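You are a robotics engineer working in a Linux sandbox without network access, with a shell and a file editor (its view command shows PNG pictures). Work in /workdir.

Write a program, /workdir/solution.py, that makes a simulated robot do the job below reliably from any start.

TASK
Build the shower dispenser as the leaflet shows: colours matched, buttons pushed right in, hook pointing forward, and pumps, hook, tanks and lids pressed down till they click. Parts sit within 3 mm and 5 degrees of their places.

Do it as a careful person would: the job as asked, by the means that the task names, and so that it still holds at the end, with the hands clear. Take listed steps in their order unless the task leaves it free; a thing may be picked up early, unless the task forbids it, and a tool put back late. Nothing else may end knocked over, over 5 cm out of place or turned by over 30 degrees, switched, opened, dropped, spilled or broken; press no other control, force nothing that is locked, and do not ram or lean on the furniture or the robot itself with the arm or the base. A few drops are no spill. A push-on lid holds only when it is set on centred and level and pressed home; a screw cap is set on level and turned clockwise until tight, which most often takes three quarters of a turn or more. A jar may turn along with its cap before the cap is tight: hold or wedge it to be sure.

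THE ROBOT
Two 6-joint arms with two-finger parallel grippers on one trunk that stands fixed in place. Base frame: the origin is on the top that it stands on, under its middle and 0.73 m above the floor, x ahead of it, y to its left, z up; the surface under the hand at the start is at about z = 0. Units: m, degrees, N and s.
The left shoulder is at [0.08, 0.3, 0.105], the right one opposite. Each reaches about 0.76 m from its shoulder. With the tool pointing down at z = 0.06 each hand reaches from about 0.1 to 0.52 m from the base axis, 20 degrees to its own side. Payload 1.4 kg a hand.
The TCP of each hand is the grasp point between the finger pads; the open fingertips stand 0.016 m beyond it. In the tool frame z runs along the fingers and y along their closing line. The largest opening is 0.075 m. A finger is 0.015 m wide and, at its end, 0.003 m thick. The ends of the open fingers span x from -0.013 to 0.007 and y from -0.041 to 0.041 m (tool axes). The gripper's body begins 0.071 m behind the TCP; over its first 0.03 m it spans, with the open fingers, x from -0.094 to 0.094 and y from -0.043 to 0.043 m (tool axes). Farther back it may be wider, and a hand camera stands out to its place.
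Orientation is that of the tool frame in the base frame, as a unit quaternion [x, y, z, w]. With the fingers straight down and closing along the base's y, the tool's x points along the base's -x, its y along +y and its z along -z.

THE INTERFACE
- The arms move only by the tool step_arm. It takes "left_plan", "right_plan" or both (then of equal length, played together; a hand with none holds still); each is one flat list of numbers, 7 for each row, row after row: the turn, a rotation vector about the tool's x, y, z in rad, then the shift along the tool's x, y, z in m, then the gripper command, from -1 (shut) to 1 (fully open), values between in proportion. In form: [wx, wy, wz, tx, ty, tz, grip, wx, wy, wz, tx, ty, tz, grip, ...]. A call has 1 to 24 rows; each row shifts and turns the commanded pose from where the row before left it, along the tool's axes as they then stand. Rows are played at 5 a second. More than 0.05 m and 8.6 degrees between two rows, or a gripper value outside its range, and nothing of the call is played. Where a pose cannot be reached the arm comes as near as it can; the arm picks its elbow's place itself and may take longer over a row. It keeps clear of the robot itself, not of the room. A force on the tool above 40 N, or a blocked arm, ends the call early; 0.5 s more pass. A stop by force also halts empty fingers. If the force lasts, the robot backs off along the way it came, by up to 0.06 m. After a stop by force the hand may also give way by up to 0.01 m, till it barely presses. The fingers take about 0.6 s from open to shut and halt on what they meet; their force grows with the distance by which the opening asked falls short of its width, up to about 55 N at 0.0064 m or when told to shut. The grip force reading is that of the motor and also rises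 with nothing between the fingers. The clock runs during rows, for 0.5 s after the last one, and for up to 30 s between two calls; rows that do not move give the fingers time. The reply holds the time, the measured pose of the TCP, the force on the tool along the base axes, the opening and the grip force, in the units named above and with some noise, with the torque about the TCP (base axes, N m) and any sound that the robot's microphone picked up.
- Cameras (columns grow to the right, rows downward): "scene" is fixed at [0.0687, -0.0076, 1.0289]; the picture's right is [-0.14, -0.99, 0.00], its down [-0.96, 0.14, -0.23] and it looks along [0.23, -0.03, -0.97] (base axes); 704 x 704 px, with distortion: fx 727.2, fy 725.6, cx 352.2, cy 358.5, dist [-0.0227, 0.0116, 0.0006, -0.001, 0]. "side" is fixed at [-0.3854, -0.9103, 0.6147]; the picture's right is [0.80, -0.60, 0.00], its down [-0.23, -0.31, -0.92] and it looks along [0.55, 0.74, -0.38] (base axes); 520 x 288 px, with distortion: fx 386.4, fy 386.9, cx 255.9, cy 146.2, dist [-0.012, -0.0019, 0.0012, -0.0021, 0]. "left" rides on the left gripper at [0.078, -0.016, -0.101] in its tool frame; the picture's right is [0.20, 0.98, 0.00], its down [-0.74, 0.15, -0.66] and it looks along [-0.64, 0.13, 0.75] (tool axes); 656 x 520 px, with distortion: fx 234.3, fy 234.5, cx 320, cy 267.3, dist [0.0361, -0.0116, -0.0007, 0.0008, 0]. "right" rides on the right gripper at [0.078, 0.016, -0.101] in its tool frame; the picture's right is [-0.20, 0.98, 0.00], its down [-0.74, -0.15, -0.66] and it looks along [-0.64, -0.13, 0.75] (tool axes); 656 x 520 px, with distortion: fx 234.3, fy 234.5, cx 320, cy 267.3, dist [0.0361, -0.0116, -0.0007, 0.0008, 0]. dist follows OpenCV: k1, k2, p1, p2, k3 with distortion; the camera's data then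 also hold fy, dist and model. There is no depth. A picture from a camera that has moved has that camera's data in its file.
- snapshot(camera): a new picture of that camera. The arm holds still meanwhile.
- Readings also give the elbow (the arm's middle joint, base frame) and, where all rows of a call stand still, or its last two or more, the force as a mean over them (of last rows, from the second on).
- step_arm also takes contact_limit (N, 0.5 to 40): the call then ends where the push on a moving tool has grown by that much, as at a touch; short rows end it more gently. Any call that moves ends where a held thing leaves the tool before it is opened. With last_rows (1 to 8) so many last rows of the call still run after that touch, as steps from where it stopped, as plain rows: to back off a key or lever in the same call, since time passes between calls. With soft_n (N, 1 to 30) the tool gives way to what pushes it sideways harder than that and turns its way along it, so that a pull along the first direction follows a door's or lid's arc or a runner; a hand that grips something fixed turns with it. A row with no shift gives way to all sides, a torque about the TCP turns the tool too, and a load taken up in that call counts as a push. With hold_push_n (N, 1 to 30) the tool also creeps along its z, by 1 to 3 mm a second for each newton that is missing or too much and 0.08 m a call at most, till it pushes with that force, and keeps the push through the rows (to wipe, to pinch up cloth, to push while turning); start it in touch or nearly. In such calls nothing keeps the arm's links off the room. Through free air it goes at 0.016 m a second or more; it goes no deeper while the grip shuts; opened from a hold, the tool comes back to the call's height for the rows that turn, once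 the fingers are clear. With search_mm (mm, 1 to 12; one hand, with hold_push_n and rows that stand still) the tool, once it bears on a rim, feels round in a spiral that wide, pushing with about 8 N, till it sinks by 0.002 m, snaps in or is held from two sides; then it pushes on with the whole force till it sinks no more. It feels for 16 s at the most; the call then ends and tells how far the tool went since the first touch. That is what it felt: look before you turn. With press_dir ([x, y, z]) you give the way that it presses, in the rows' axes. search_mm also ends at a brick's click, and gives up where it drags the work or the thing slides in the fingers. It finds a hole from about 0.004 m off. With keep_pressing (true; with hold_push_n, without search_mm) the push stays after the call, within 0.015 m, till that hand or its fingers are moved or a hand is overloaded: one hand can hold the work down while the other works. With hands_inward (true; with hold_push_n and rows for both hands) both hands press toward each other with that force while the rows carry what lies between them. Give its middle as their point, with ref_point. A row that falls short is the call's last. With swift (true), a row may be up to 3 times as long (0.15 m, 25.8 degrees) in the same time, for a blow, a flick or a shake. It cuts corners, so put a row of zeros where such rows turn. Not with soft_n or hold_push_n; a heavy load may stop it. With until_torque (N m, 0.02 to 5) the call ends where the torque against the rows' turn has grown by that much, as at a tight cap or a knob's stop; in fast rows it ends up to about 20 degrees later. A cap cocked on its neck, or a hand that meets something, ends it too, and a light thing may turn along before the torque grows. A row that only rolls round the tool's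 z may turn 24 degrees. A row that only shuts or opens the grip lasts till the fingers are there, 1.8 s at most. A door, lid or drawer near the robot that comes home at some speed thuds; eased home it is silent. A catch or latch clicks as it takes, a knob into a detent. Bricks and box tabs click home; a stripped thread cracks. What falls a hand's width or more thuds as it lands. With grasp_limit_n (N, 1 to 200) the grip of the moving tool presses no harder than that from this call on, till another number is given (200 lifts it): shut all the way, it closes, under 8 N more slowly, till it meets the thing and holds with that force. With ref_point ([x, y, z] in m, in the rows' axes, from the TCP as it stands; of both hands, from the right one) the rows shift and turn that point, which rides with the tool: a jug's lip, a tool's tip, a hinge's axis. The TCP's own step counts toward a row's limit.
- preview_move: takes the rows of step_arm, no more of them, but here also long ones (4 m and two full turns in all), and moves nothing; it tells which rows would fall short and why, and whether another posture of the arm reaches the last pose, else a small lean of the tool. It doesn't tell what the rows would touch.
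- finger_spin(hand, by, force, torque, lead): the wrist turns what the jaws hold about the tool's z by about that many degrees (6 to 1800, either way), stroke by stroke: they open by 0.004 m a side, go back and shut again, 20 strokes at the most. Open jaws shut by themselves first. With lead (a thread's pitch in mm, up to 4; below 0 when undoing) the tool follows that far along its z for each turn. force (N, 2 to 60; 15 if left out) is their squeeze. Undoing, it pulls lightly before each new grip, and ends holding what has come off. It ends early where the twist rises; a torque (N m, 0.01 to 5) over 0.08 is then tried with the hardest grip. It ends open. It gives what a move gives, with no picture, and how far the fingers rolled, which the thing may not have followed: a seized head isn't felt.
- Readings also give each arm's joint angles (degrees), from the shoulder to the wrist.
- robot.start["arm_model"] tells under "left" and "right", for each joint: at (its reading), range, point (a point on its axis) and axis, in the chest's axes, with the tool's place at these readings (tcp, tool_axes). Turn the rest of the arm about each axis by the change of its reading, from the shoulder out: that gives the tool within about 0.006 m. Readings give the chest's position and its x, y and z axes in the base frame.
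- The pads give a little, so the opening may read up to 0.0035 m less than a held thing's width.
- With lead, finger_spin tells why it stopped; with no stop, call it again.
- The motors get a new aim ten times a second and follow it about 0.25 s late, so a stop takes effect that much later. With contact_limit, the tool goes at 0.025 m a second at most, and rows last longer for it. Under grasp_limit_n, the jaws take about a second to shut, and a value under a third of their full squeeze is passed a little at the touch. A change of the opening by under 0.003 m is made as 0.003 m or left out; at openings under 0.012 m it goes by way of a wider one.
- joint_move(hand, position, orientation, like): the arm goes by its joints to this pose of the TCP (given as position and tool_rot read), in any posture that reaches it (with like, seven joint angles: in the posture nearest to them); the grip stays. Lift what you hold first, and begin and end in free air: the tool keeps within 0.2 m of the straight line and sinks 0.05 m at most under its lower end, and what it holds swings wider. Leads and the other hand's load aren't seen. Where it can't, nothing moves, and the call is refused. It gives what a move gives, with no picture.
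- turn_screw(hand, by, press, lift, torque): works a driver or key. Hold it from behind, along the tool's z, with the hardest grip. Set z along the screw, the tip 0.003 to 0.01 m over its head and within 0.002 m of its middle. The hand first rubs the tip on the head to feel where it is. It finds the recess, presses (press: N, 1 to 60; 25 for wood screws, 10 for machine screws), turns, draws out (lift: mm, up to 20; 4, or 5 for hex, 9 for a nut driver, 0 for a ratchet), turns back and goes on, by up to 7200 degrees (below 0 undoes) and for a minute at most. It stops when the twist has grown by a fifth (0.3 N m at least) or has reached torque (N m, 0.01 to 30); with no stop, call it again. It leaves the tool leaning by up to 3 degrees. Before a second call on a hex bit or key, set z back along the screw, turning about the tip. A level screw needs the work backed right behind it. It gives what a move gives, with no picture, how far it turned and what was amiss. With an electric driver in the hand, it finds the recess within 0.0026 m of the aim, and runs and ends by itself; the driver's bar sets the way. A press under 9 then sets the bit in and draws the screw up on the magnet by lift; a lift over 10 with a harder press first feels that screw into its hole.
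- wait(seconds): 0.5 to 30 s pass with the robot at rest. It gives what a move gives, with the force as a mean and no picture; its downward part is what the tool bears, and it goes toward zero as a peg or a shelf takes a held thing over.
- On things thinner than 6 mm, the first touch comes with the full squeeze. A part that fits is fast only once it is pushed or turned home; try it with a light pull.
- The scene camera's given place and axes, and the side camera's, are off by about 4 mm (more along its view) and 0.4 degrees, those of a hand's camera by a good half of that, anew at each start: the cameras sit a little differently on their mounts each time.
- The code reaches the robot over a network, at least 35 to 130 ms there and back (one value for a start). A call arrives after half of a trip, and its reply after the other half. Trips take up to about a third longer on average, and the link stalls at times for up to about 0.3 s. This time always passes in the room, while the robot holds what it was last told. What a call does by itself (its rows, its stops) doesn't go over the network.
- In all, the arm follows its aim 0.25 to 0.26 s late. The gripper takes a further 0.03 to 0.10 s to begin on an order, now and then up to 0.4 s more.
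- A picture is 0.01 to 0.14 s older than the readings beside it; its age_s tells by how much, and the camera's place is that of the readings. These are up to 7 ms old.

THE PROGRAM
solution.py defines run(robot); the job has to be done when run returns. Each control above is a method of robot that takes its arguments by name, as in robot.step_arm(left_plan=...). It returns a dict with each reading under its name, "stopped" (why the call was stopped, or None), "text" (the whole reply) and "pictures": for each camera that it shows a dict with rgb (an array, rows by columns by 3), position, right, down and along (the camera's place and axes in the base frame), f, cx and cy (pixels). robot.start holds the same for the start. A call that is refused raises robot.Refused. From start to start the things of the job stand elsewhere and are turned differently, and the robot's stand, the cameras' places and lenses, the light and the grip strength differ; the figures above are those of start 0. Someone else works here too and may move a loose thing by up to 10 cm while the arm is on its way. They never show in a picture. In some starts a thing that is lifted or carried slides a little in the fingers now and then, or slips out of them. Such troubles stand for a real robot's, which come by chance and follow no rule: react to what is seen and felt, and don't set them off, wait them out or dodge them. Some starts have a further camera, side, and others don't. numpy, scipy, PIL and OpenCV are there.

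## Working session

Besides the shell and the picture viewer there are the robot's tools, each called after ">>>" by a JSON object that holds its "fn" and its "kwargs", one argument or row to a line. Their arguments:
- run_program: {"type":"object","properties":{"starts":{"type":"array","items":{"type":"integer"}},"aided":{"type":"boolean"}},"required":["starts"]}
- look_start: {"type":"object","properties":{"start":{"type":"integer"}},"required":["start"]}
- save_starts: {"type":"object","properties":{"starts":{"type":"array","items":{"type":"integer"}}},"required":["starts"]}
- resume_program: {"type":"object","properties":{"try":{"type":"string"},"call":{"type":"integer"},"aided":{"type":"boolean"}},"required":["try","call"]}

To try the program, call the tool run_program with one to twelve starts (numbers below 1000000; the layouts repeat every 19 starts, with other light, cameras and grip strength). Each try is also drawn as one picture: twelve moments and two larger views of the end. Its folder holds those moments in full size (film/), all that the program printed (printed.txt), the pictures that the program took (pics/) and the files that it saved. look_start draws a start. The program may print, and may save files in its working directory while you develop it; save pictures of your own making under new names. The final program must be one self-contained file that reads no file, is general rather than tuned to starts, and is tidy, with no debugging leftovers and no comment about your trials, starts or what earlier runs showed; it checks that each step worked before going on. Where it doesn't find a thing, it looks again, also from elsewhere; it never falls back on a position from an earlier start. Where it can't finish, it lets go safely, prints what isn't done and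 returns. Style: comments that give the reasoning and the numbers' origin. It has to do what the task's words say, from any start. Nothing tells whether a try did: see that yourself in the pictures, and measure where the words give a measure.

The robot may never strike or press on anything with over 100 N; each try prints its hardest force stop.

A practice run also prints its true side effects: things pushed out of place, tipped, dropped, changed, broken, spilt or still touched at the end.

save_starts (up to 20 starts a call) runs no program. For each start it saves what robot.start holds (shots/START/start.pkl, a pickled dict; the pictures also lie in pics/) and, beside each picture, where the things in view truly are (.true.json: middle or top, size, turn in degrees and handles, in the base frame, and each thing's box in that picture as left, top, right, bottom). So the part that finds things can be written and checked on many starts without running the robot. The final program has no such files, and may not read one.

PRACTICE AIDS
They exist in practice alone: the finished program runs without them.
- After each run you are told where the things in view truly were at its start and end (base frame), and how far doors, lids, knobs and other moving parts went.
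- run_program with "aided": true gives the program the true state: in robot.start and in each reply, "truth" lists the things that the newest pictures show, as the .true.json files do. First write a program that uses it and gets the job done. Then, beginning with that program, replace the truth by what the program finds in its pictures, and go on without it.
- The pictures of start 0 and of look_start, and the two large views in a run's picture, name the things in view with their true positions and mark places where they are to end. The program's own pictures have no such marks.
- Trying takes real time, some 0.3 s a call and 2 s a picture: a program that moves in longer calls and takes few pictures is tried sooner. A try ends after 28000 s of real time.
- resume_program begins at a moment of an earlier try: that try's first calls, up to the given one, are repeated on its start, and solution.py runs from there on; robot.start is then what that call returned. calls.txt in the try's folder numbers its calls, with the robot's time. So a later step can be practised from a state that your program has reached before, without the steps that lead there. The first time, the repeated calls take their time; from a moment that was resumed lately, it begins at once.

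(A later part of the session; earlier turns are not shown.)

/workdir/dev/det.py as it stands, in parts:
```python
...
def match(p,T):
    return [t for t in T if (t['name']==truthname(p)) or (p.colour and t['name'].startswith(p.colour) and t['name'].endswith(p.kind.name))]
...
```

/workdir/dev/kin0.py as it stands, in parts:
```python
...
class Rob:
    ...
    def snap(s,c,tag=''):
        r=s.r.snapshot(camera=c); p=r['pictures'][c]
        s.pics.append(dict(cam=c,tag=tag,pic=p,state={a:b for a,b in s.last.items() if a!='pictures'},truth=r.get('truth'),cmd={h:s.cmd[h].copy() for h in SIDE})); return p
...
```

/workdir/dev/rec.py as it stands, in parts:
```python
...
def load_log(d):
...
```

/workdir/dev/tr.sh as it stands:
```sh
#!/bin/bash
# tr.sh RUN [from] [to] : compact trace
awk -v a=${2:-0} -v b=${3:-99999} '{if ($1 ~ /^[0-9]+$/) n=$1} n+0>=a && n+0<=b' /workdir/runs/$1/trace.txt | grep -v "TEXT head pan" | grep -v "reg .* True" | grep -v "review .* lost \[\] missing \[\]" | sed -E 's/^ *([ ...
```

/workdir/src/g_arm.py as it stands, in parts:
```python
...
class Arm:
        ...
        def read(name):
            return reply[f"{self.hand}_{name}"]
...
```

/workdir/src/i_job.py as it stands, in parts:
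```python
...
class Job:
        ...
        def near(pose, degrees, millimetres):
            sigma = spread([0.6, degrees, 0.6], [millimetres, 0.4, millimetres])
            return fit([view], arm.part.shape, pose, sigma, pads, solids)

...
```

>>> {"fn": "run_program", "kwargs": {
  "starts": [57,59,60,61,63,64],
  "aided": true
}}

```text
start 57: the program ran to its end; ended at 1340 s after 600 calls; force stops 0; side effects: none; picture: runs/021_start57/film.png
truly, at the start (base frame, m): blue push button middle [0.257, -0.278, 0.023], turned 70.0 degrees; pink push button middle [0.255, 0.2, 0.023], turned 135.0 degrees; green push button middle [0.196, 0.261, 0.023], turned 82.0 degrees; pump unit middle [0.488, 0.269, 0.012], turned 53.0 degrees; blue shampoo tank middle [0.366, -0.174, 0.039], turned 85.0 degrees; blue tank lid middle [0.31, 0.34, 0.021], turned -80.0 degrees; pump unit middle [0.336, 0.217, 0.024], turned 64.0 degrees; pink conditioner tank middle [0.412, 0.305, 0.06], turned -90.0 degrees; pink tank lid middle [0.448, -0.261, 0.021], turned -148.0 degrees; pump unit middle [0.356, -0.303, 0.024], turned 158.0 degrees; green body wash tank middle [0.408, 0.168, 0.039], turned 168.0 degrees; green tank lid middle [0.322, -0.25, 0.021], turned -90.0 degrees; flannel hook middle [0.242, -0.149, 0.02], turned -110.0 degrees; small yellow t-shirt middle [0.407, 0.529, 0.028], its own corners (two of the hem, then the upper outer ends) [[0.344, 0.547, 0.002], [0.373, 0.46, 0.002], [0.403, 0.433, 0.001], [0.363, 0.611, 0.001]], the middle of its top edge [0.507, 0.508, 0.002], 20% lying open; brown work board middle [0.322, 0.025, 0.01], turned -90.0 degrees; dispenser body middle [0.318, 0.012, 0.057], turned -90.0 degrees
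truly, at the end (base frame, m): blue push button middle [0.28, 0.089, 0.037], turned 90.0 degrees; pink push button middle [0.28, 0.025, 0.037], turned 90.0 degrees; green push button middle [0.28, -0.039, 0.037], turned 90.0 degrees; pump unit middle [0.325, 0.089, 0.055], turned 159.0 degrees; blue shampoo tank middle [0.325, 0.089, 0.11], turned 90.0 degrees; blue tank lid middle [0.325, 0.089, 0.16], turned -90.0 degrees; pump unit middle [0.325, -0.039, 0.055], turned -173.0 degrees; pink conditioner tank middle [0.325, 0.025, 0.11], turned -90.0 degrees; pink tank lid middle [0.325, 0.025, 0.16], turned -90.0 degrees; pump unit middle [0.325, 0.025, 0.055], turned 167.0 degrees; green body wash tank middle [0.325, -0.039, 0.11], turned -90.0 degrees; green tank lid middle [0.325, -0.039, 0.16], turned 180.0 degrees; flannel hook middle [0.309, -0.085, 0.062], turned -90.0 degrees
The dispenser is built.

start 59: the program ran to its end; ended at 1344 s after 593 calls; force stops 0; side effects: none; picture: runs/021_start59/film.png
truly, at the start (base frame, m): blue push button middle [0.274, -0.345, 0.019], turned 6.0 degrees; pink push button middle [0.234, 0.187, 0.023], turned -90.0 degrees; green push button middle [0.237, 0.285, 0.023], turned -90.0 degrees; pump unit middle [0.293, 0.221, 0.024], turned -171.0 degrees; blue shampoo tank middle [0.432, -0.167, 0.039], turned -2.0 degrees; blue tank lid middle [0.322, 0.33, 0.021], turned -90.0 degrees; pump unit middle [0.333, 0.265, 0.024], turned -88.0 degrees; pink conditioner tank middle [0.448, 0.263, 0.039], turned -11.0 degrees; pink tank lid middle [0.412, -0.275, 0.021], turned -90.0 degrees; pump unit middle [0.426, -0.351, 0.017], turned -142.0 degrees; green body wash tank middle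 [0.412, 0.158, 0.039], turned -44.0 degrees; green tank lid middle [0.325, -0.235, 0.021], turned 149.0 degrees; flannel hook middle [0.254, -0.186, 0.02], turned -158.0 degrees; small yellow t-shirt middle [0.407, 0.529, 0.028], its own corners (two of the hem, then the upper outer ends) [[0.344, 0.547, 0.002], [0.373, 0.46, 0.002], [0.403, 0.433, 0.001], [0.363, 0.611, 0.001]], the middle of its top edge [0.507, 0.508, 0.002], 20% lying open; brown work board middle [0.322, 0.025, 0.01], turned -90.0 degrees; dispenser body middle [0.318, 0.012, 0.057], turned -90.0 degrees
truly, at the end (base frame, m): blue push button middle [0.28, 0.089, 0.037], turned 90.0 degrees; pink push button middle [0.28, 0.025, 0.037], turned -90.0 degrees; green push button middle [0.28, -0.038, 0.037], turned -90.0 degrees; pump unit middle [0.325, -0.039, 0.055], turned -171.0 degrees; blue shampoo tank middle [0.325, 0.089, 0.11], turned 90.0 degrees; blue tank lid middle [0.325, 0.089, 0.16], turned 90.0 degrees; pump unit middle [0.325, 0.089, 0.055], turned -166.0 degrees; pink conditioner tank middle [0.325, 0.025, 0.11], turned -90.0 degrees; pink tank lid middle [0.325, 0.025, 0.16], turned 1.0 degrees; pump unit middle [0.325, 0.025, 0.055], turned 119.0 degrees; green body wash tank middle [0.325, -0.039, 0.11], turned -90.0 degrees; green tank lid middle [0.325, -0.039, 0.16], turned 90.0 degrees; flannel hook middle [0.31, -0.085, 0.062], turned -90.0 degrees
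The dispenser is built.

start 60: the program ran to its end; ended at 1607 s after 715 calls; force stops 0; side effects: none; picture: runs/021_start60/film.png
truly, at the start (base frame, m): blue push button middle [0.226, -0.241, 0.023], turned -123.0 degrees; pink push button middle [0.277, 0.244, 0.023], turned 51.0 degrees; green push button middle [0.198, 0.365, 0.023], turned -33.0 degrees; pump unit middle [0.45, 0.158, 0.024], turned 148.0 degrees; blue shampoo tank middle [0.412, -0.125, 0.06], turned -90.0 degrees; blue tank lid middle [0.305, 0.404, 0.021], turned 13.0 degrees; pump unit middle [0.477, 0.294, 0.017], turned 23.0 degrees; pink conditioner tank middle [0.445, 0.368, 0.039], turned 40.0 degrees; pink tank lid middle [0.451, -0.293, 0.018], turned 179.0 degrees; pump unit middle [0.347, -0.276, 0.024], turned 133.0 degrees; green body wash tank middle [0.369, 0.285, 0.039], turned 175.0 degrees; green tank lid middle [0.335, -0.153, 0.021], turned -134.0 degrees; flannel hook middle [0.235, -0.136, 0.02], turned 91.0 degrees; dispenser body middle [0.318, 0.062, 0.057], turned -90.0 degrees; brown work board middle [0.322, 0.075, 0.01], turned -90.0 degrees; small yellow t-shirt middle [0.407, 0.579, 0.028], its own corners (two of the hem, then the upper outer ends) [[0.344, 0.597, 0.002], [0.373, 0.51, 0.002], [0.403, 0.483, 0.001], [0.363, 0.661, 0.001]], the middle of its top edge [0.507, 0.558, 0.002], 20% lying open
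truly, at the end (base frame, m): blue push button middle [0.28, 0.14, 0.037], turned -90.0 degrees; pink push button middle [0.28, 0.075, 0.037], turned 90.0 degrees; green push button middle [0.28, 0.011, 0.037], turned 90.0 degrees; pump unit middle [0.325, 0.011, 0.055], turned 151.0 degrees; blue shampoo tank middle [0.325, 0.139, 0.11], turned -90.0 degrees; blue tank lid middle [0.325, 0.139, 0.16], turned 180.0 degrees; pump unit middle [0.325, 0.075, 0.055], turned 119.0 degrees; pink conditioner tank middle [0.325, 0.075, 0.11], turned -90.0 degrees; pink tank lid middle [0.325, 0.075, 0.16], turned 2.0 degrees; pump unit middle [0.325, 0.139, 0.055], turned -160.0 degrees; green body wash tank middle [0.325, 0.011, 0.11], turned -90.0 degrees; green tank lid middle [0.325, 0.011, 0.16], turned -180.0 degrees; flannel hook middle [0.309, -0.035, 0.062], turned -90.0 degrees
The dispenser is built.

start 61: the program ran to its end; ended at 406 s after 166 calls; force stops 0; side effects: none; picture: runs/021_start61/film.png
truly, at the start (base frame, m): blue push button middle [0.237, -0.235, 0.023], turned -90.0 degrees; pink push button middle [0.237, 0.148, 0.023], turned 145.0 degrees; green push button middle [0.223, 0.231, 0.023], turned 12.0 degrees; pump unit middle [0.343, 0.172, 0.024], turned -130.0 degrees; blue shampoo tank middle [0.412, -0.175, 0.06], turned -90.0 degrees; blue tank lid middle [0.322, 0.33, 0.021], turned -90.0 degrees; pump unit middle [0.472, 0.328, 0.018], turned 26.0 degrees; pink conditioner tank middle [0.406, 0.328, 0.039], turned -82.0 degrees; pink tank lid middle [0.439, -0.302, 0.021], turned -179.0 degrees; pump unit middle [0.462, -0.115, 0.024], turned -93.0 degrees; green body wash tank middle [0.446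, 0.207, 0.039], turned 9.0 degrees; green tank lid middle [0.33, -0.272, 0.021], turned -78.0 degrees; flannel hook middle [0.267, -0.168, 0.02], turned -72.0 degrees; small yellow t-shirt middle [0.407, 0.529, 0.028], its own corners (two of the hem, then the upper outer ends) [[0.344, 0.547, 0.002], [0.373, 0.46, 0.002], [0.403, 0.433, 0.001], [0.363, 0.611, 0.001]], the middle of its top edge [0.507, 0.508, 0.002], 20% lying open; brown work board middle [0.322, 0.025, 0.01], turned -90.0 degrees; dispenser body middle [0.318, 0.012, 0.057], turned -90.0 degrees
truly, at the end (base frame, m): blue push button middle [0.237, -0.235, 0.023], turned -90.0 degrees; pink push button middle [0.339, 0.24, 0.023], turned 89.0 degrees; green push button middle [0.223, 0.231, 0.023], turned 12.0 degrees; pump unit middle [0.325, -0.039, 0.055], turned -175.0 degrees; blue shampoo tank middle [0.317, -0.196, 0.06], turned -91.0 degrees; blue tank lid middle [0.322, 0.33, 0.021], turned -90.0 degrees; pump unit middle [0.325, 0.025, 0.055], turned -166.0 degrees; pink conditioner tank middle [0.406, 0.328, 0.039], turned -86.0 degrees; pink tank lid middle [0.439, -0.302, 0.021], turned -179.0 degrees; pump unit middle [0.462, -0.115, 0.024], turned -93.0 degrees; green body wash tank middle [0.446, 0.207, 0.039], turned 6.0 degrees; green tank lid middle [0.33, -0.272, 0.021], turned -78.0 degrees; flannel hook middle [0.267, -0.168, 0.02], turned -73.0 degrees
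Setback: there is no way to take the pump.
Setback: there is no way to take the pump.
Setback: there is no way to take the pump.
Setback: there is no way to take the pump.
Setback: there is no way to take the pump.
Setback: there is no way to take the pump.
Setback: there is no way to take the pump.
Setback: there is no way to take the pump.
Setback: there is no way to take the pump.
Setback: there is no way to take the pump.
Setback: there is no way to take the pump.
Setback: there is no way to take the pump.
Setback: there is no way to take the pump.
Setback: there is no way to take the pump.
failed <run_path>.Trouble: the pump does not go home
Not done: pump, blue button, pink button, green button, hook, blue tank, pink tank, green tank, blue lid, pink lid, green lid.

start 63: the program ran to its end; ended at 1478 s after 653 calls; force stops 0; side effects: none; picture: runs/021_start63/film.png
truly, at the start (base frame, m): blue push button middle [0.149, -0.266, 0.023], turned -117.0 degrees; pink push button middle [0.163, 0.201, 0.023], turned 29.0 degrees; green push button middle [0.163, 0.308, 0.023], turned -176.0 degrees; pump unit middle [0.355, -0.025, 0.024], turned -114.0 degrees; blue shampoo tank middle [0.321, -0.106, 0.039], turned 154.0 degrees; blue tank lid middle [0.238, 0.404, 0.021], turned 87.0 degrees; pump unit middle [0.273, 0.243, 0.024], turned 128.0 degrees; pink conditioner tank middle [0.344, 0.363, 0.039], turned 99.0 degrees; pink tank lid middle [0.359, -0.2, 0.021], turned 93.0 degrees; pump unit middle [0.285, -0.284, 0.024], turned -157.0 degrees; green body wash tank middle [0.356, 0.21, 0.039], turned -70.0 degrees; green tank lid middle [0.272, -0.2, 0.021], turned -90.0 degrees; flannel hook middle [0.184, -0.115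, 0.036], turned -90.0 degrees; dispenser leaflet middle [0.535, 0.166, 0.133], turned -90.0 degrees; brown work board middle [0.272, 0.075, 0.01], turned -90.0 degrees; dispenser body middle [0.268, 0.062, 0.057], turned -90.0 degrees
truly, at the end (base frame, m): blue push button middle [0.23, 0.139, 0.037], turned 90.0 degrees; pink push button middle [0.23, 0.074, 0.037], turned -90.0 degrees; green push button middle [0.23, 0.011, 0.037], turned -90.0 degrees; pump unit middle [0.275, 0.075, 0.055], turned -169.0 degrees; blue shampoo tank middle [0.275, 0.139, 0.11], turned 89.0 degrees; blue tank lid middle [0.275, 0.139, 0.16], turned -90.0 degrees; pump unit middle [0.275, 0.139, 0.055], turned 173.0 degrees; pink conditioner tank middle [0.275, 0.075, 0.11], turned -180.0 degrees; pink tank lid middle [0.275, 0.075, 0.16], turned 180.0 degrees; pump unit middle [0.275, 0.011, 0.055], turned -154.0 degrees; green body wash tank middle [0.275, 0.011, 0.11], turned 0.0 degrees; green tank lid middle [0.275, 0.011, 0.16], turned 180.0 degrees; flannel hook middle [0.26, -0.035, 0.062], turned -91.0 degrees; small yellow t-shirt middle [0.357, 0.579, 0.028], its own corners (two of the hem, then the upper outer ends) [[0.294, 0.597, 0.002], [0.323, 0.51, 0.002], [0.353, 0.483, 0.001], [0.313, 0.661, 0.001]], the middle of its top edge [0.457, 0.558, 0.002], 20% lying open
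The dispenser is built.

start 64: the program ran to its end; ended at 1469 s after 660 calls; force stops 0; side effects: none; picture: runs/021_start64/film.png
truly, at the start (base frame, m): blue push button middle [0.218, -0.228, 0.023], turned 78.0 degrees; pink push button middle [0.224, 0.147, 0.023], turned 32.0 degrees; green push button middle [0.233, 0.264, 0.023], turned 169.0 degrees; pump unit middle [0.414, 0.294, 0.024], turned -14.0 degrees; blue shampoo tank middle [0.384, -0.152, 0.039], turned 161.0 degrees; blue tank lid middle [0.323, 0.344, 0.021], turned 140.0 degrees; pump unit middle [0.498, 0.352, 0.012], turned -127.0 degrees; pink conditioner tank middle [0.435, 0.224, 0.039], turned -68.0 degrees; pink tank lid middle [0.331, -0.238, 0.021], turned -111.0 degrees; pump unit middle [0.433, -0.291, 0.024], turned 158.0 degrees; green body wash tank middle [0.445, 0.142, 0.039], turned 118.0 degrees; green tank lid middle [0.296, -0.354, 0.016], turned -49.0 degrees; flannel hook middle [0.223, -0.16, 0.02], turned 35.0 degrees; small yellow t-shirt middle [0.407, 0.529, 0.028], its own corners (two of the hem, then the upper outer ends) [[0.344, 0.547, 0.002], [0.373, 0.46, 0.002], [0.403, 0.433, 0.001], [0.363, 0.611, 0.001]], the middle of its top edge [0.507, 0.508, 0.002], 20% lying open; brown work board middle [0.322, 0.025, 0.01], turned -90.0 degrees; dispenser body middle [0.318, 0.012, 0.057], turned -90.0 degrees
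truly, at the end (base frame, m): blue push button middle [0.28, 0.089, 0.037], turned -90.0 degrees; pink push button middle [0.28, 0.026, 0.037], turned 90.0 degrees; green push button middle [0.28, -0.038, 0.037], turned 90.0 degrees; pump unit middle [0.325, 0.09, 0.055], turned -177.0 degrees; blue shampoo tank middle [0.325, 0.09, 0.11], turned 89.0 degrees; blue tank lid middle [0.325, 0.09, 0.16], turned 90.0 degrees; pump unit middle [0.325, 0.026, 0.055], turned -63.0 degrees; pink conditioner tank middle [0.325, 0.026, 0.11], turned -180.0 degrees; pink tank lid middle [0.325, 0.026, 0.16], turned -89.0 degrees; pump unit middle [0.325, -0.038, 0.055], turned -160.0 degrees; green body wash tank middle [0.325, -0.038, 0.11], turned -90.0 degrees; green tank lid middle [0.325, -0.038, 0.16], turned 89.0 degrees; flannel hook middle [0.309, -0.085, 0.062], turned -90.0 degrees
The dispenser is built.
```

```bash
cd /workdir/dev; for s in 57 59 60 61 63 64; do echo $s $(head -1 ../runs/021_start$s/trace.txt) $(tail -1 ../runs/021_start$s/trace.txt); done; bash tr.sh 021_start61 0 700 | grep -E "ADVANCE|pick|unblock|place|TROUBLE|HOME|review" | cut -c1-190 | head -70
```

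```text
57 0 0.0 START 03:41:21 600 1340.1 END real 2321 cpu 84
59 0 0.0 START 03:41:49 593 1343.6 END real 2242 cpu 84
60 0 0.0 START 03:41:21 715 1607.1 END real 2659 cpu 92
61 0 0.0 START 03:41:21 166 380.6 END real 710 cpu 62
63 0 0.0 START 03:41:21 653 1477.5 END real 2426 cpu 87
64 0 0.0 START 03:41:48 660 1469.2 END real 2579 cpu 93
38 ADVANCE ['pump', 'pump', 'pump']
39 pick pump [26 160 24] up[-1 -0 -0] cost 4.0 left lean 20 w24 true [25 160 24] tilt 90 yaw -130.0, est-true [0.8 0.1 -0.2]
39 pick pump [155 316 18] up[-0.95 -0.01 0.31] cost 2.0 left lean 22 w24 true [154 316 18] tilt 72 yaw 26.0, est-true [1.4 -0.2 -0.2]
39 pick pump [149 -128 12] up[-1 -0 -0] cost inf left lean 90 w24 true [144 -127 24] tilt 91 yaw -93.0, est-true [5.4 -1.3 -12.2]
39 pick pump [155 316 18] up[-0.95 -0.01 0.31] cost 2.0 left lean 22 w24 true [154 316 18] tilt 72 yaw 26.0, est-true [1.4 -0.2 -0.2]
42 pick pump [155 316 18] up[-0.95 -0.01 0.31] cost 1.5 left lean 22 w24 true [154 316 18] tilt 72 yaw 26.0, est-true [1.4 -0.2 -0.2]
47 place SEAT10 [7 13 75] up[0 0 1] lean 51
58 ADVANCE ['pump', 'pump', 'pump']
68 HOME pump true [7 13 55] tilt 0 yaw -166.0, est-true [0.5 0 0]
68 ADVANCE ['pump', 'pump']
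71 pick pump [26 160 24] up[-1 -0 -0] cost 4.0 left lean 20 w24 true [25 160 24] tilt 90 yaw -130.0, est-true [0.8 0.1 -0.2]
71 pick pump [149 -128 12] up[-1 -0 -0] cost inf left lean 90 w24 true [144 -127 24] tilt 91 yaw -93.0, est-true [5.4 -1.3 -12.2]
71 pick pump [26 160 24] up[-1 -0 -0] cost 4.0 left lean 20 w24 true [25 160 24] tilt 90 yaw -130.0, est-true [0.8 0.1 -0.2]
74 pick pump [26 160 24] up[-1 -0 0] cost 3.3 left lean 20 w24 true [25 160 24] tilt 90 yaw -130.0, est-true [0.7 0.2 -0]
79 place stage [-100 0 24] up[-1 0 0] lean 21
86 pick pump [-100 0 24] up[-1 0 0] cost 1.7 right lean 50 w24 true [-102 0 24] tilt 90 yaw 149.0, est-true [2 0 0]
91 pick pump [-101 2 24] up[-1 -0 -0] cost 1.0 right lean 50 w24 true [-102 0 24] tilt 90 yaw 149.0, est-true [0.8 1.9 0.3]
96 place SEAT10 [7 -51 75] up[0 0 1] lean 40
106 ADVANCE ['pump', 'pump']
115 HOME pump true [7 -51 55] tilt 0 yaw -175.0, est-true [0.5 0 0]
115 ADVANCE ['pump']
118 pick pump [149 -128 12] up[-1 -0 -0] cost inf left lean 90 w24 true [144 -127 24] tilt 91 yaw -93.0, est-true [5.4 -1.3 -12.2]
118 pick pump [149 -128 12] up[-1 -0 -0] cost inf left lean 90 w24 true [144 -127 24] tilt 91 yaw -93.0, est-true [5.4 -1.3 -12.2]
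118 pick pink button [-80 137 23] up[0 0 1] cost 0.8 left lean 0 w38 true [-81 136 23] tilt 0 yaw 145.0, est-true [1 1.3 0.1]
118 pick pump [149 -128 12] up[-1 -0 -0] cost inf left lean 90 w24 true [144 -127 24] tilt 91 yaw -93.0, est-true [5.4 -1.3 -12.2]
118 pick blue tank [95 -187 59] up[0 0 1] cost 0.6 right lean 20 w54 true [94 -187 60] tilt 0 yaw -90.0, est-true [0.6 -0.2 -0.5]
118 unblock pump -> blue tank
118 pick blue tank [95 -187 59] up[0 0 1] cost 0.6 right lean 20 w54 true [94 -187 60] tilt 0 yaw -90.0, est-true [0.6 -0.2 -0.5]
121 pick blue tank [95 -188 59] up[0 -0 1] cost -0.0 right lean 20 w54 true [94 -187 60] tilt 0 yaw -90.0, est-true [1.3 -0.6 -0.9]
126 place stage [0 -210 59] up[0 0 1] lean 20
132 ADVANCE ['pump']
135 pick pump [149 -128 12] up[-1 0 -0] cost inf left lean 90 w24 true [144 -127 24] tilt 91 yaw -93.0, est-true [5.2 -1.1 -12.2]
135 pick pump [149 -128 12] up[-1 0 -0] cost inf left lean 90 w24 true [144 -127 24] tilt 91 yaw -93.0, est-true [5.2 -1.1 -12.2]
135 pick pink button [-80 137 23] up[0 0 1] cost 0.8 left lean 0 w38 true [-81 136 23] tilt 0 yaw 145.0, est-true [1 1.3 0.1]
135 unblock pump -> pink button
135 pick pink button [-80 137 23] up[0 0 1] cost 0.8 left lean 0 w38 true [-81 136 23] tilt 0 yaw 145.0, est-true [1 1.3 0.1]
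138 pick pink button [-80 136 23] up[-0 -0 1] cost 0.2 left lean 0 w38 true [-81 136 23] tilt 0 yaw 145.0, est-true [1 -0.3 -0.1]
143 place stage [20 230 23] up[0 0 1] lean 1
149 ADVANCE ['pump']
152 pick pump [149 -128 12] up[-1 0 -0] cost inf left lean 90 w24 true [144 -127 24] tilt 91 yaw -93.0, est-true [5.2 -1.1 -12.2]
152 unblock pump -> pump
152 pick pump [149 -128 12] up[-1 0 -0] cost inf left lean 90 w24 true [144 -127 24] tilt 91 yaw -93.0, est-true [5.2 -1.1 -12.2]
152 TROUBLE there is no way to take the pump 
152 ADVANCE ['pump']
153 pick pump [149 -128 12] up[-1 0 -0] cost inf left lean 90 w24 true [144 -127 24] tilt 91 yaw -93.0, est-true [5.2 -1.1 -12.2]
153 unblock pump -> pump
153 pick pump [149 -128 12] up[-1 0 -0] cost inf left lean 90 w24 true [144 -127 24] tilt 91 yaw -93.0, est-true [5.2 -1.1 -12.2]
153 TROUBLE there is no way to take the pump 
153 ADVANCE ['pump']
154 pick pump [149 -128 12] up[-1 0 -0] cost inf left lean 90 w24 true [144 -127 24] tilt 91 yaw -93.0, est-true [5.2 -1.1 -12.2]
154 unblock pump -> pump
154 pick pump [149 -128 12] up[-1 0 -0] cost inf left lean 90 w24 true [144 -127 24] tilt 91 yaw -93.0, est-true [5.2 -1.1 -12.2]
154 TROUBLE there is no way to take the pump 
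154 ADVANCE ['pump']
155 pick pump [149 -128 12] up[-1 0 -0] cost inf left lean 90 w24 true [144 -127 24] tilt 91 yaw -93.0, est-true [5.2 -1.1 -12.2]
155 unblock pump -> pump
155 pick pump [149 -128 12] up[-1 0 -0] cost inf left lean 90 w24 true [144 -127 24] tilt 91 yaw -93.0, est-true [5.2 -1.1 -12.2]
155 TROUBLE there is no way to take the pump 
155 ADVANCE ['pump']
156 pick pump [149 -128 12] up[-1 0 -0] cost inf left lean 90 w24 true [144 -127 24] tilt 91 yaw -93.0, est-true [5.2 -1.1 -12.2]
156 unblock pump -> pump
156 pick pump [149 -128 12] up[-1 0 -0] cost inf left lean 90 w24 true [144 -127 24] tilt 91 yaw -93.0, est-true [5.2 -1.1 -12.2]
156 TROUBLE there is no way to take the pump 
156 ADVANCE ['pump']
157 pick pump [149 -128 12] up[-1 0 -0] cost inf left lean 90 w24 true [144 -127 24] tilt 91 yaw -93.0, est-true [5.2 -1.1 -12.2]
157 unblock pump -> pump
157 pick pump [149 -128 12] up[-1 0 -0] cost inf left lean 90 w24 true [144 -127 24] tilt 91 yaw -93.0, est-true [5.2 -1.1 -12.2]
157 TROUBLE there is no way to take the pump 
157 ADVANCE ['pump']
158 pick pump [149 -128 12] up[-1 0 -0] cost inf left lean 90 w24 true [144 -127 24] tilt 91 yaw -93.0, est-true [5.2 -1.1 -12.2]
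```

View /workdir/runs/021_start61/film.png

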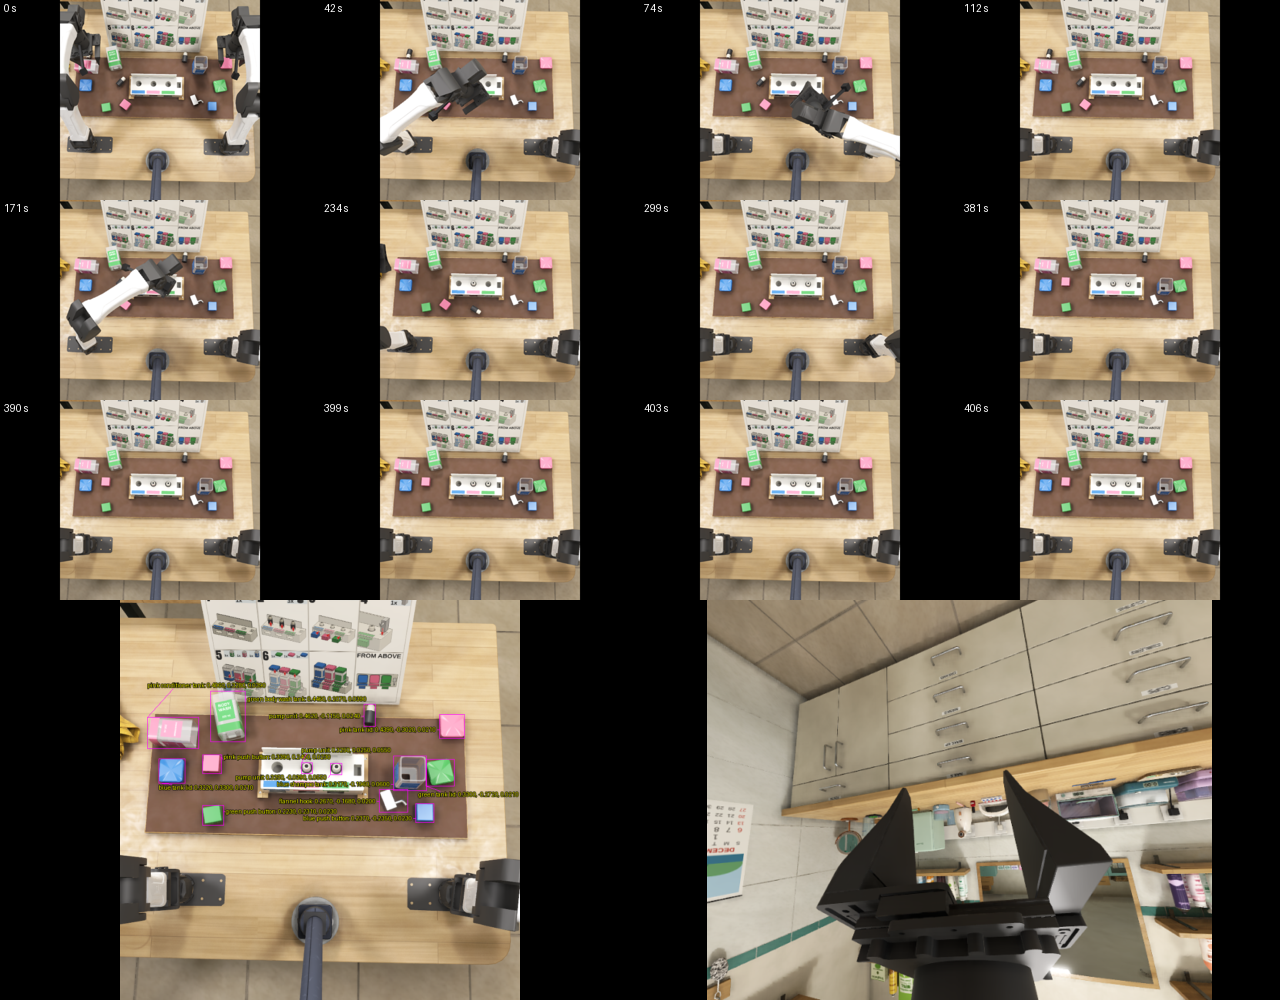

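```bash
cd /workdir/dev; cat > stats.py <<'E'
"""python3 stats.py RUNDIRS: near-misses in traces"""
import re,sys,numpy as np
def nums(s): return [float(x) for x in re.findall(r'-?\d+\.?\d*',s)]
for d in sys.argv[1:]:
    out=[]; c=dict(stage=0,seat=0,regF=0,reg=0,peck=0,search=0); snap=[]; lastsnap=False
    for l in open(d+'/trace.txt'):
        m=re.match(r' *(\d+) +[\d.]+ +(.*)',l)
        if not m: continue
        n,t=int(m.group(1)),m.group(2)
        if t.startswith('place stage'): c['stage']+=1
        if t.startswith('place SEAT'): c['seat']+=1
        if t.startswith('reg'): c['reg']+=1; c['regF']+=' False ' in t
        if t.startswith('look_at'): c['search']+=1
        if t.startswith('sink False'): c['peck']+=1; out.append('%d peck'%n)
        if t.startswith('TROUBLE'): out.append('%d T:%s'%(n,t[8:60].strip()))
        if t.startswith('unblock'): out.append('%d %s'%(n,' '.join(t.split()[:-1])))
        if t.startswith('TEXT') and 'snap' not in t: out.append('%d %s'%(n,t[5:70]))
        if t.startswith('TEXT heard: snap'): lastsnap=True
        elif lastsnap: snap.append(t.split()[1] if t.startswith('bear') else '-'); lastsnap=False
        if t.startswith('hand'):
            v=nums(t[t.index('['):t.index(']')])
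            if max(map(abs,v[:3]))>5 or max(map(abs,v[3:]))>4.5: out.append('%d hand%s%s'%(n,t[4:t.index('[')],np.round(v).astype(int)))
        if 'est-true' in t and not t.startswith('pick'):
            v=nums(t[t.index('est-true')+8:])
            if np.linalg.norm(v)>5 and np.linalg.norm(v)<45: out.append('%d %s err%s'%(n,t.split()[0],np.round(v).astype(int)))
        if t.startswith('review') and 'lost []' not in t: out.append('%d %s'%(n,t[:t.index('missing')]))
    print(d.split('/')[-1],c,'snaps',' '.join(snap)); print('   ',' | '.join(out))
E
python3 stats.py ../runs/021_start{57,59,60,63,64}; cat bodyt.py; free -m
```

```text
021_start57 {'stage': 6, 'seat': 13, 'regF': 1, 'reg': 111, 'peck': 0, 'search': 1} snaps 18 25 25 25 18 25 18 25 18 18
    
021_start59 {'stage': 5, 'seat': 13, 'regF': 0, 'reg': 107, 'peck': 0, 'search': 1} snaps 18 18 18 25 25 25 25 25 18 25
    
021_start60 {'stage': 10, 'seat': 13, 'regF': 1, 'reg': 123, 'peck': 0, 'search': 1} snaps 25 25 18 25 25 18 18 18 25 18
    325 hand 0.90/40 [  0 -16   0  -1   0   7] | 377 unblock hook -> hook | 431 measure err[ 0  0 11] | 452 true err[ 1  4 -4] | 550 hand 0.84/61 [0 6 0 2 0 2]
021_start63 {'stage': 7, 'seat': 13, 'regF': 0, 'reg': 114, 'peck': 1, 'search': 1} snaps 18 18 25 31 31 31 18 18 25 18
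    57 review True lost ['hook']  | 309 unblock green button -> green button | 591 peck
021_start64 {'stage': 10, 'seat': 13, 'regF': 0, 'reg': 123, 'peck': 1, 'search': 1} snaps 25 18 25 25 31 25 25 25 25 25
    313 peck | 413 hand 0.70/120 [ 0 -6  0  0  0  1]
import sys,rec,numpy as np
L=rec.load_log(sys.argv[1]); last=None
names=sys.argv[2:] or ['dispenser body','brown work board']
for n,(nm,k,r) in enumerate(L):
    T=r.get('truth') or []
    cur={t['name']:(tuple(np.round(np.array(t['centre'])*1000).astype(int).tolist()),t['tilt'],t['yaw']) for t in T if t['name'] in names}
    last=last or {}
    for a,b in cur.items():
        if last.get(a)!=b: print(n,a,b); last[a]=b
               total        used        free      shared  buff/cache   available
Mem:            3984         342        3675          13         181        3641
Swap:              0           0           0
```

```bash
cd /workdir/dev; cat > moved.py <<'E'
"""things that truly moved while no hand was near"""
import sys,rec,numpy as np
for d in sys.argv[1:]:
    L=rec.load_log(d); last={}; near={}; out=[]
    for n,(nm,k,r) in enumerate(L):
        if not isinstance(r,dict): continue
        tcps=[np.array(r[h+'_position']) for h in('left','right') if h+'_position' in r]
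        for a,(p,m) in last.items():
            if any(np.linalg.norm(p-t)<0.06 for t in tcps): near[a]=True
        T=r.get('truth') or []
        for t in T:
            a=t['name']; p=np.array(t['centre'])
            if a=='pump unit': continue
            if a in last and np.linalg.norm(p-last[a][0])>0.003 and not near.get(a): out.append('%d-%d %s %s->%s'%(last[a][1],n,a,np.round(last[a][0]*1e3).astype(int),np.round(p*1e3).astype(int)))
            if a not in last or nm=='snapshot': near[a]=any(np.linalg.norm(p-t)<0.06 for t in globals().get('prev',[]))
            last[a]=(p,n)
        if tcps: prev=tcps
    print(d.split('/')[-1],out); del L
E
python3 moved.py ../runs/021_start{57,59,60,61,63,64} ../runs/020_start{20,24,31} | cut -c1-900; bash tr.sh 021_start63 48 62 | cut -c1-200;  bash tr.sh 021_start60 425 456 | cut -c1-200
```

```text
021_start57 ['444-445 green body wash tank [408 168  39]->[393 224  39]']
021_start59 []
021_start60 []
021_start61 []
021_start63 []
021_start64 ['310-311 pink push button [281  26  37]->[282  26  41]', '310-311 green push button [281 -39  37]->[282 -39  41]']
020_start20 ['268-269 pink push button [281 -25  36]->[282 -25  42]', '268-269 dispenser body [318 -38  56]->[320 -38  59]', '270-271 pink push button [282 -25  41]->[281 -25  38]']
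020_start24 []
020_start31 ['98-99 pink conditioner tank [431 287  39]->[427 282  39]', '99-100 pink conditioner tank [427 282  39]->[396 250  39]']
48 hand 0.85/67 [-0.00 0.12 0.01 0.32 -0.10 -0.62] gap 22.8
48 true [90 -89 107] tilt 91 yaw -119.0, est-true [-0.3 -0.2 0.6]
48 place stage [-100 -0 24] up[-1 0 0] lean 10
51 hand 0.84/67 [0.00 0.17 0.02 0.39 -0.09 -0.56] gap 22.8
51 true [-102 1 67] tilt 90 yaw -119.0, est-true [-0.6 0.7 1.8]
52 glide [-2.09 0.57 0.08] F [-0.1 -0.5 1.9]
53 glide [-1.89 0.07 2.37] F [-0.5 0.7 5.4]
54 fingers 31.0 -> 30.6 0.1
55 glide [-0.89 -0.91 -0.14] F [0.9 0.6 -2.2]
55 pick pump [-100 -0 24] up[-1 0 0] cost 1.7 left lean 50 w24 true [-102 0 24] tilt 90 yaw -120.0, est-true [2 -0 0]
57 review True lost ['hook'] missing []
57 pick pump [-101 -1 24] up[-1 0 -0] cost 1.0 left lean 50 w24 true [-102 0 24] tilt 90 yaw -120.0, est-true [1.2 -0.7 0.3]
60 settle x3 0.4 [0.13 -0.18 0.27 -0.91 0.40 -1.00]
61 glide [-1.03 -1.08 0.44] F [0.4 0.2 2.2]
62 fingers 0.0 -> 22.8 54.3
425 glide [0.17 -0.2 -2.52] F [0.1 2.4 1.1]
427 hand 0.24/22 [0.00 0.00 0.00 -0.00 -0.00 0.00] gap 15.0
427 true [-9 -99 71] tilt 2 yaw -90.0, est-true [0.9 1.3 3.6]
427 sink True [-0.1 -0.2 -2.9]
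428 fingers 23.0 -> 23.1 0.0
429 glide [1.37 -1.47 -2.25] F [-4 -5.2 -4.1]
429 ADVANCE ['hook']
429 push hook right cost 1.9 lean 15
431 measure 12.3 0.59/45 [0.77 -0.44 0.77 -0.40 -0.66 12.33] true [-8 -98 63] tilt 0 yaw -90.0, est-true [-0.4 -0.3 10.7]
433 settle x2 1.1 [0.28 0.07 0.13 -0.20 -0.82 -1.20]
434 glide [1.18 0.54 1.94] F [2.5 2.5 2.8]
435 bear 10 [-0.17 -0.91 -0.21] F [1.3 1.3 9.3] lag 2.4
436 bear 18 [0.53 -1.7 -1.18] F [0.1 0.1 17.1] lag 4.3
437 TEXT heard: snap
437 bear 25 [-1.32 -3.71 -5.96] F [0.7 0.2 24.3] lag 5.7
439 glide [0.74 -1.63 1.52] F [-2.2 -1.6 -2.2]
439 HOME hook true [-8 -98 62] tilt 0 yaw -90.0, est-true [0 0.5 -0.5]
439 ADVANCE ['blue tank', 'pink tank', 'green tank']
442 pick blue tank [95 -187 60] up[0 0 1] cost 1.4 right lean 40 w54 true [94 -187 60] tilt 0 yaw -90.0, est-true [0.7 -0.2 -0.5]
442 pick pink tank [128 307 38] up[-1 -0.01 0.01] cost 3.7 left lean 21 w54 true [127 306 39] tilt 90 yaw 40.0, est-true [1.4 1.1 -1.4]
442 pick green tank [51 223 39] up[-1 0 0] cost 3.6 left lean 40 w54 true [51 223 39] tilt 90 yaw 174.0, est-true [-0.2 0.3 -0]
442 pick pink tank [128 307 38] up[-1 -0.01 0.01] cost 3.7 left lean 21 w54 true [127 306 39] tilt 90 yaw 40.0, est-true [1.4 1.1 -1.4]
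445 pick pink tank [128 307 36] up[-1 0 0] cost 3.1 left lean 20 w54 true [127 306 39] tilt 90 yaw 40.0, est-true [0.8 1.3 -2.6]
448 settle x3 1.1 [0.09 0.36 0.05 1.70 0.16 1.75]
449 glide [-1.37 -1.23 2.8] F [-0.2 0.6 1.8]
450 fingers 0.0 -> 53.2 56.8
451 glide [0.14 -0.14 -0.02] F [-2.4 -0.2 -2]
452 reg left False 0.98/11 x6 [-0.07 0.01 0.05 0.05 0.33 0.14]
452 hand 0.77/119 [-0.68 -0.35 -0.30 -0.59 0.05 1.30] gap 53.2
452 true [127 306 106] tilt 90 yaw 5.0, est-true [1.3 3.8 -3.8]
452 place stage [-90 -170 39] up[-1 0 0] lean 19
455 hand 0.70/119 [-0.07 0.02 0.03 -0.03 0.09 0.13] gap 53.2
455 true [-92 -164 88] tilt 92 yaw -102.0, est-true [-0.4 -0.9 0.7]
456 glide [-2.41 1.67 -0.86] F [1.5 -4.3 0.7]
```

```bash
cd /workdir/dev; bash tr.sh 021_start64 296 326 | cut -c1-170; echo; bash tr.sh 020_start20 258 276 | cut -c1-170; echo; bash tr.sh 021_start63 582 600 | cut -c1-170; python3 bodyt.py ../runs/021_start64 'dispenser body' 
```

```text
296 settle x1 0.5 [-0.11 0.27 0.60 -1.02 0.45 -0.99]
297 glide [-0.43 -0.14 0.66] F [0.5 0.8 2]
298 fingers 0.0 -> 35.1 50.7
299 glide [-0.75 1.75 2.64] F [1.4 -1.3 -2.8]
300 hand 0.75/42 [-0.11 4.46 0.05 0.69 -0.15 -0.76] gap 35.1
300 true [-101 63 62] tilt 4 yaw -120.0, est-true [-0.2 -0.7 1.7]
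300 place SEAT19 [-41 77 38] up[0 0 1] lean 44
302 hand 0.73/42 [0.01 0.46 0.11 -0.09 -0.15 0.06] gap 35.1
302 true [-78 80 62] tilt 1 yaw -90.0, est-true [0.4 -1.4 0.3]
303 glide [-0.11 -0.08 1.54] F [-0.5 0.1 2.4]
307 settle x4 0.2 [-0.05 -0.20 -0.13 -0.44 0.10 0.48]
308 hand 0.77/42 [0.03 0.39 0.15 -0.10 -0.08 0.13] gap 35.1
308 true [-62 79 37] tilt 1 yaw -90.0, est-true [0.6 -1.7 0.9]
308 gate [-0.02 0.16 0.09 1.11 0.32 0.27]
309 glide [-17.01 1.46 -7.53] F [-9.9 4.3 0.4]
310 bear 4 [-18.06 -0.88 -2.22] F [-0.7 -3.1 -0.8] lag 4.7
311 bear 7 [-8.59 -0.42 5.59] F [-1.8 -1.7 -3.4] lag 4.3
313 hand 0.63/31 [-0.03 0.09 0.07 -0.33 -0.04 0.30] gap 35.1
313 true [-52 78 39] tilt 2 yaw -90.0, est-true [-0.3 -1 -0.9]
313 sink False [-11.78 0.03 0.48]
314 glide [-3.22 1.5 1.83] F [0.6 -2.8 -0.2]
316 settle x2 0.4 [-0.14 -0.01 0.01 0.24 0.36 -0.20]
317 hand 0.75/42 [0.06 -0.04 -0.02 -0.00 0.08 0.06] gap 35.1
317 true [-63 78 39] tilt 1 yaw -90.0, est-true [1.3 -1 0.4]
318 settle x1 0.6 [-0.12 -0.13 0.02 -0.25 0.48 0.05]
319 hand 0.75/42 [0.03 0.02 0.03 -0.04 -0.01 0.08] gap 35.1
319 true [-63 79 37] tilt 1 yaw -90.0, est-true [0.9 -1.3 0.9]
319 gate [0.09 -0.14 0.04 0.37 0.67 0.28]
320 glide [-0.56 0 0.8] F [-2.8 2.9 -1.4]
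322 hand 0.69/29 [-0.06 -0.11 0.02 0.02 -0.00 -0.05] gap 35.1
322 true [-42 78 38] tilt 1 yaw -90.0, est-true [0.7 -1 0.2]
322 sink True [-0.77 0.03 0.64]
323 fingers 43.0 -> 42.9 0.1
324 glide [-0.66 2.84 2.22] F [1.6 -3.8 -0.4]
324 ADVANCE ['blue button']
324 push blue button left cost 0.9 lean 50
326 measure 2.2 0.46/13 [0.26 -0.91 -0.15 -2.16 -0.06 -0.41] true [-43 78 37] tilt 4 yaw -91.0, est-true [3.3 -1.1 0.2]

258 glide [-0.49 1.56 4.45] F [-0.2 0.8 2.3]
259 fingers 0.0 -> 35.1 58.3
260 glide [-1.92 -1.2 -7.23] F [1 -0.8 -2.9]
261 hand 0.92/44 [-0.02 0.69 0.22 -1.14 -0.18 -0.74] gap 35.1
261 true [-69 298 51] tilt 2 yaw -33.0, est-true [5.7 -1.4 -0.3]
261 place SEAT19 [-40 -51 38] up[0 0 1] lean 41
263 hand 0.75/44 [-0.10 0.57 -0.08 -0.58 0.08 0.44] gap 35.1
263 true [-80 -49 64] tilt 0 yaw -90.0, est-true [1.5 -0 0.1]
264 glide [1.48 1.64 1.29] F [-1.6 0.3 1.4]
266 settle x2 0.6 [0.10 0.13 0.08 0.63 -0.03 0.10]
267 reg right False 0.48/238 x6 [0.02 -0.08 0.06 -0.43 -0.04 0.00]
267 hand 0.71/44 [0.02 -0.17 0.08 0.34 0.09 -0.46] gap 35.1
267 true [-63 -52 38] tilt 1 yaw -91.0, est-true [-0.1 0.9 -0.1]
267 gate [0.04 -0.13 -0.25 -0.64 -0.06 -0.07]
268 glide [-15.35 -0.4 -0.83] F [-11 -1.8 5.7]
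269 bear 4 [-7.14 1.76 4.83] F [-0.7 0.8 -0.1] lag 2.9
270 bear 7 [-2.77 1.04 3.72] F [-4.8 0.2 -0.7] lag 4.8
272 hand 0.64/31 [-0.03 0.02 0.02 -0.22 0.19 0.26] gap 35.1
272 true [-46 -51 38] tilt 1 yaw -90.0, est-true [0.8 0 0.1]
272 sink True [-4.67 0 0.1]
273 fingers 43.0 -> 43.2 0.1
274 glide [1.74 -0.9 0.16] F [0.9 1.3 -0.5]
274 ADVANCE ['blue button', 'green button']
274 push green button right cost 0.9 lean 55
276 reg right False 0.42/199 x6 [0.08 -0.20 0.28 -1.16 -0.18 -0.11]
276 measure 13.8 0.35/22 [-0.77 -0.72 0.93 -13.85 -0.51 -0.47] true [-48 -51 36] tilt 6 yaw -90.0, est-true [-3.8 -0.5 1.5]

582 hand 0.88/44 [-0.13 0.32 0.12 0.32 -0.14 -0.05] gap 53.1
582 true [5 78 190] tilt 1 yaw -90.0, est-true [0.4 0.5 0]
585 settle x3 0.5 [-0.06 0.11 0.02 0.90 -0.35 -1.03]
586 hand 0.87/44 [-0.03 0.14 -0.03 -0.01 0.00 -0.01] gap 53.1
586 true [7 76 170] tilt 1 yaw -90.0, est-true [0.6 0.3 0.4]
586 gate [-0.33 0.18 -0.04 0.12 -0.75 1.41]
587 glide [-0.87 -0.97 3.67] F [1.8 1 5.3]
588 bear 4 [-0.86 0.53 2.89] F [0.2 0.8 2.7] lag 2.9
589 bear 7 [-0.54 1.78 1.56] F [-0.8 -0.3 4.5] lag 4.7
591 hand 0.89/44 [-0.00 0.40 0.06 -0.25 -0.01 0.21] gap 53.1
591 true [7 77 165] tilt 1 yaw -89.0, est-true [0 0.2 0.1]
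591 sink False [-0.46 0.24 3.07]
592 glide [-4.33 0.65 0.83] F [-2.6 1.2 -2.7]
595 settle x3 0.1 [0.02 -0.17 -0.22 0.56 -0.09 -0.77]
596 hand 0.88/44 [-0.02 0.27 0.08 -0.00 0.02 0.04] gap 53.1
596 true [7 77 170] tilt 2 yaw -90.0, est-true [0.5 -0 -0]
596 gate [-0.10 0.09 0.13 0.02 -0.04 0.96]
597 glide [-0.01 -0.23 0.16] F [4 0.6 3.9]
599 hand 0.89/44 [0.07 0.72 -0.28 -0.07 -0.04 -0.17] gap 53.1
599 true [7 77 162] tilt 2 yaw -90.0, est-true [0.3 0.2 0.6]
599 sink True [-0.18 0.19 0.56]
600 fingers 61.0 -> 61.2 0.2
0 dispenser body ((318, 12, 57), 0, -90.0)
70 dispenser body ((317, 12, 57), 0, -90.0)
71 dispenser body ((317, 12, 56), 0, -90.0)
72 dispenser body ((317, 12, 57), 0, -90.0)
83 dispenser body ((317, 12, 56), 0, -90.0)
85 dispenser body ((317, 12, 57), 0, -90.0)
133 dispenser body ((317, 12, 56), 0, -90.0)
134 dispenser body ((317, 12, 57), 0, -90.0)
171 dispenser body ((317, 13, 57), 0, -90.0)
179 dispenser body ((317, 12, 57), 0, -90.0)
180 dispenser body ((317, 12, 56), 0, -90.0)
182 dispenser body ((317, 12, 57), 0, -90.0)
215 dispenser body ((318, 12, 57), 0, -90.0)
311 dispenser body ((320, 13, 59), 3, -90.0)
312 dispenser body ((318, 12, 58), 1, -90.0)
314 dispenser body ((317, 13, 57), 0, -90.0)
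320 dispenser body ((317, 12, 57), 0, -90.0)
331 dispenser body ((318, 12, 57), 0, -90.0)
379 dispenser body ((318, 12, 56), 0, -90.0)
381 dispenser body ((318, 12, 57), 0, -90.0)
453 dispenser body ((318, 12, 56), 0, -90.0)
456 dispenser body ((317, 12, 56), 0, -90.0)
457 dispenser body ((317, 12, 57), 0, -90.0)
494 dispenser body ((317, 12, 56), 0, -90.0)
496 dispenser body ((317, 13, 57), 0, -90.0)
516 dispenser body ((317, 13, 56), 0, -90.0)
517 dispenser body ((317, 13, 57), 0, -90.0)
550 dispenser body ((317, 13, 56), 0, -90.0)
552 dispenser body ((317, 13, 57), 0, -90.0)
553 dispenser body ((317, 12, 57), 0, -90.0)
584 dispenser body ((317, 13, 57), 0, -90.0)
598 dispenser body ((317, 12, 57), 0, -90.0)
619 dispenser body ((317, 13, 57), 0, -90.0)
```

```bash
cd /workdir/dev; python3 - <<'E'
import re,glob,numpy as np
def nums(s): return [float(x) for x in re.findall(r'-?\d+\.?\d*',s)]
for d in sorted(glob.glob('../runs/02[01]_start*')+glob.glob('../runs/01[679]_start*')):
    try: L=open(d+'/trace.txt').read().split('\n')
    except: continue
    k=0; out=[]; name=''
    for l in L:
        m=re.match(r' *(\d+) +[\d.]+ +(.*)',l)
        if not m: continue
        n,t=int(m.group(1)),m.group(2)
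        if t.startswith('pick'): name=' '.join(t[:t.index('[')].split()[1:])
        if t.startswith('fingers'): k=0
        if t.startswith('hand'):
            k+=1; v=nums(t[t.index('['):t.index(']')])
            if k>1 and (abs(v[1])>2.5 or np.hypot(v[3],v[5])>2): out.append('%d %s #%d %s'%(n,name,k,np.round([v[1],v[3],v[5]],1).tolist()))
    print(d[8:],' | '.join(out)[:600])
E
```

```text
016_start19 
016_start21 
016_start22 
016_start35 
017_start35 268 green button #2 [-44.8, 12.5, 1.5] | 271 green button #3 [45.9, -9.1, 7.2] | 300 green button #2 [-45.5, 10.7, 1.3] | 303 green button #3 [48.7, -9.2, 6.3]
017_start38 233 blue button #2 [-3.2, -0.1, 1.3] | 251 blue button #2 [-2.6, 5.5, 3.2] | 253 blue button #3 [4.0, 0.6, 0.3] | 274 blue button #7 [-2.8, -0.1, -0.6] | 292 blue button #11 [18.1, -0.5, 6.1]
017_start41 253 pink button #3 [-17.6, 2.9, -6.3] | 264 pink button #6 [29.1, 0.7, 9.0]
017_start47 
019_start35 
019_start38 
019_start41 75 hook #2 [-0.1, -1.2, 2.0]
019_start47 
020_start20 436 blue tank #2 [-8.7, 1.1, 2.7] | 511 pink tank #3 [-19.6, -7.4, -8.3] | 519 pink tank #4 [19.4, 9.9, 5.1] | 522 pink tank #5 [-6.0, -1.2, 2.9] | 525 pink tank #6 [-3.6, 0.9, 0.7] | 543 pink tank #2 [-3.9, 2.0, 3.2]
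020_start24 447 pink tank #2 [0.5, 0.2, -2.5]
020_start31 
020_start35 347 hook #2 [-0.4, 3.0, 1.5] | 525 pink tank #3 [-25.8, -6.4, -6.6] | 530 pink tank #4 [25.8, 8.6, 3.3] | 556 pink tank #3 [-15.2, -6.8, -7.6] | 564 pink tank #4 [15.0, 8.6, 5.1] | 593 pink tank #4 [-35.0, -1.0, -7.7] | 598 pink tank #5 [35.6, 4.4, 4.7] | 623 pink tank #3 [-22.7, -5.7, -6.6] | 628 pink tank #4 [22.7, 7.8, 3.7] | 659 pink tank #4 [44.9, -3.8, 0.4] | 669 pink tank #5 [-16.5, 3.5, -4.0]
021_start57 
021_start59 
021_start60 550 green tank #2 [6.4, 1.7, 2.2]
021_start61 
021_start63 266 blue button #2 [-4.0, 0.6, -0.8]
021_start64 285 blue button #2 [-3.0, 0.5, -0.9] | 413 pink tank #2 [-6.2, 0.4, 1.3]
```

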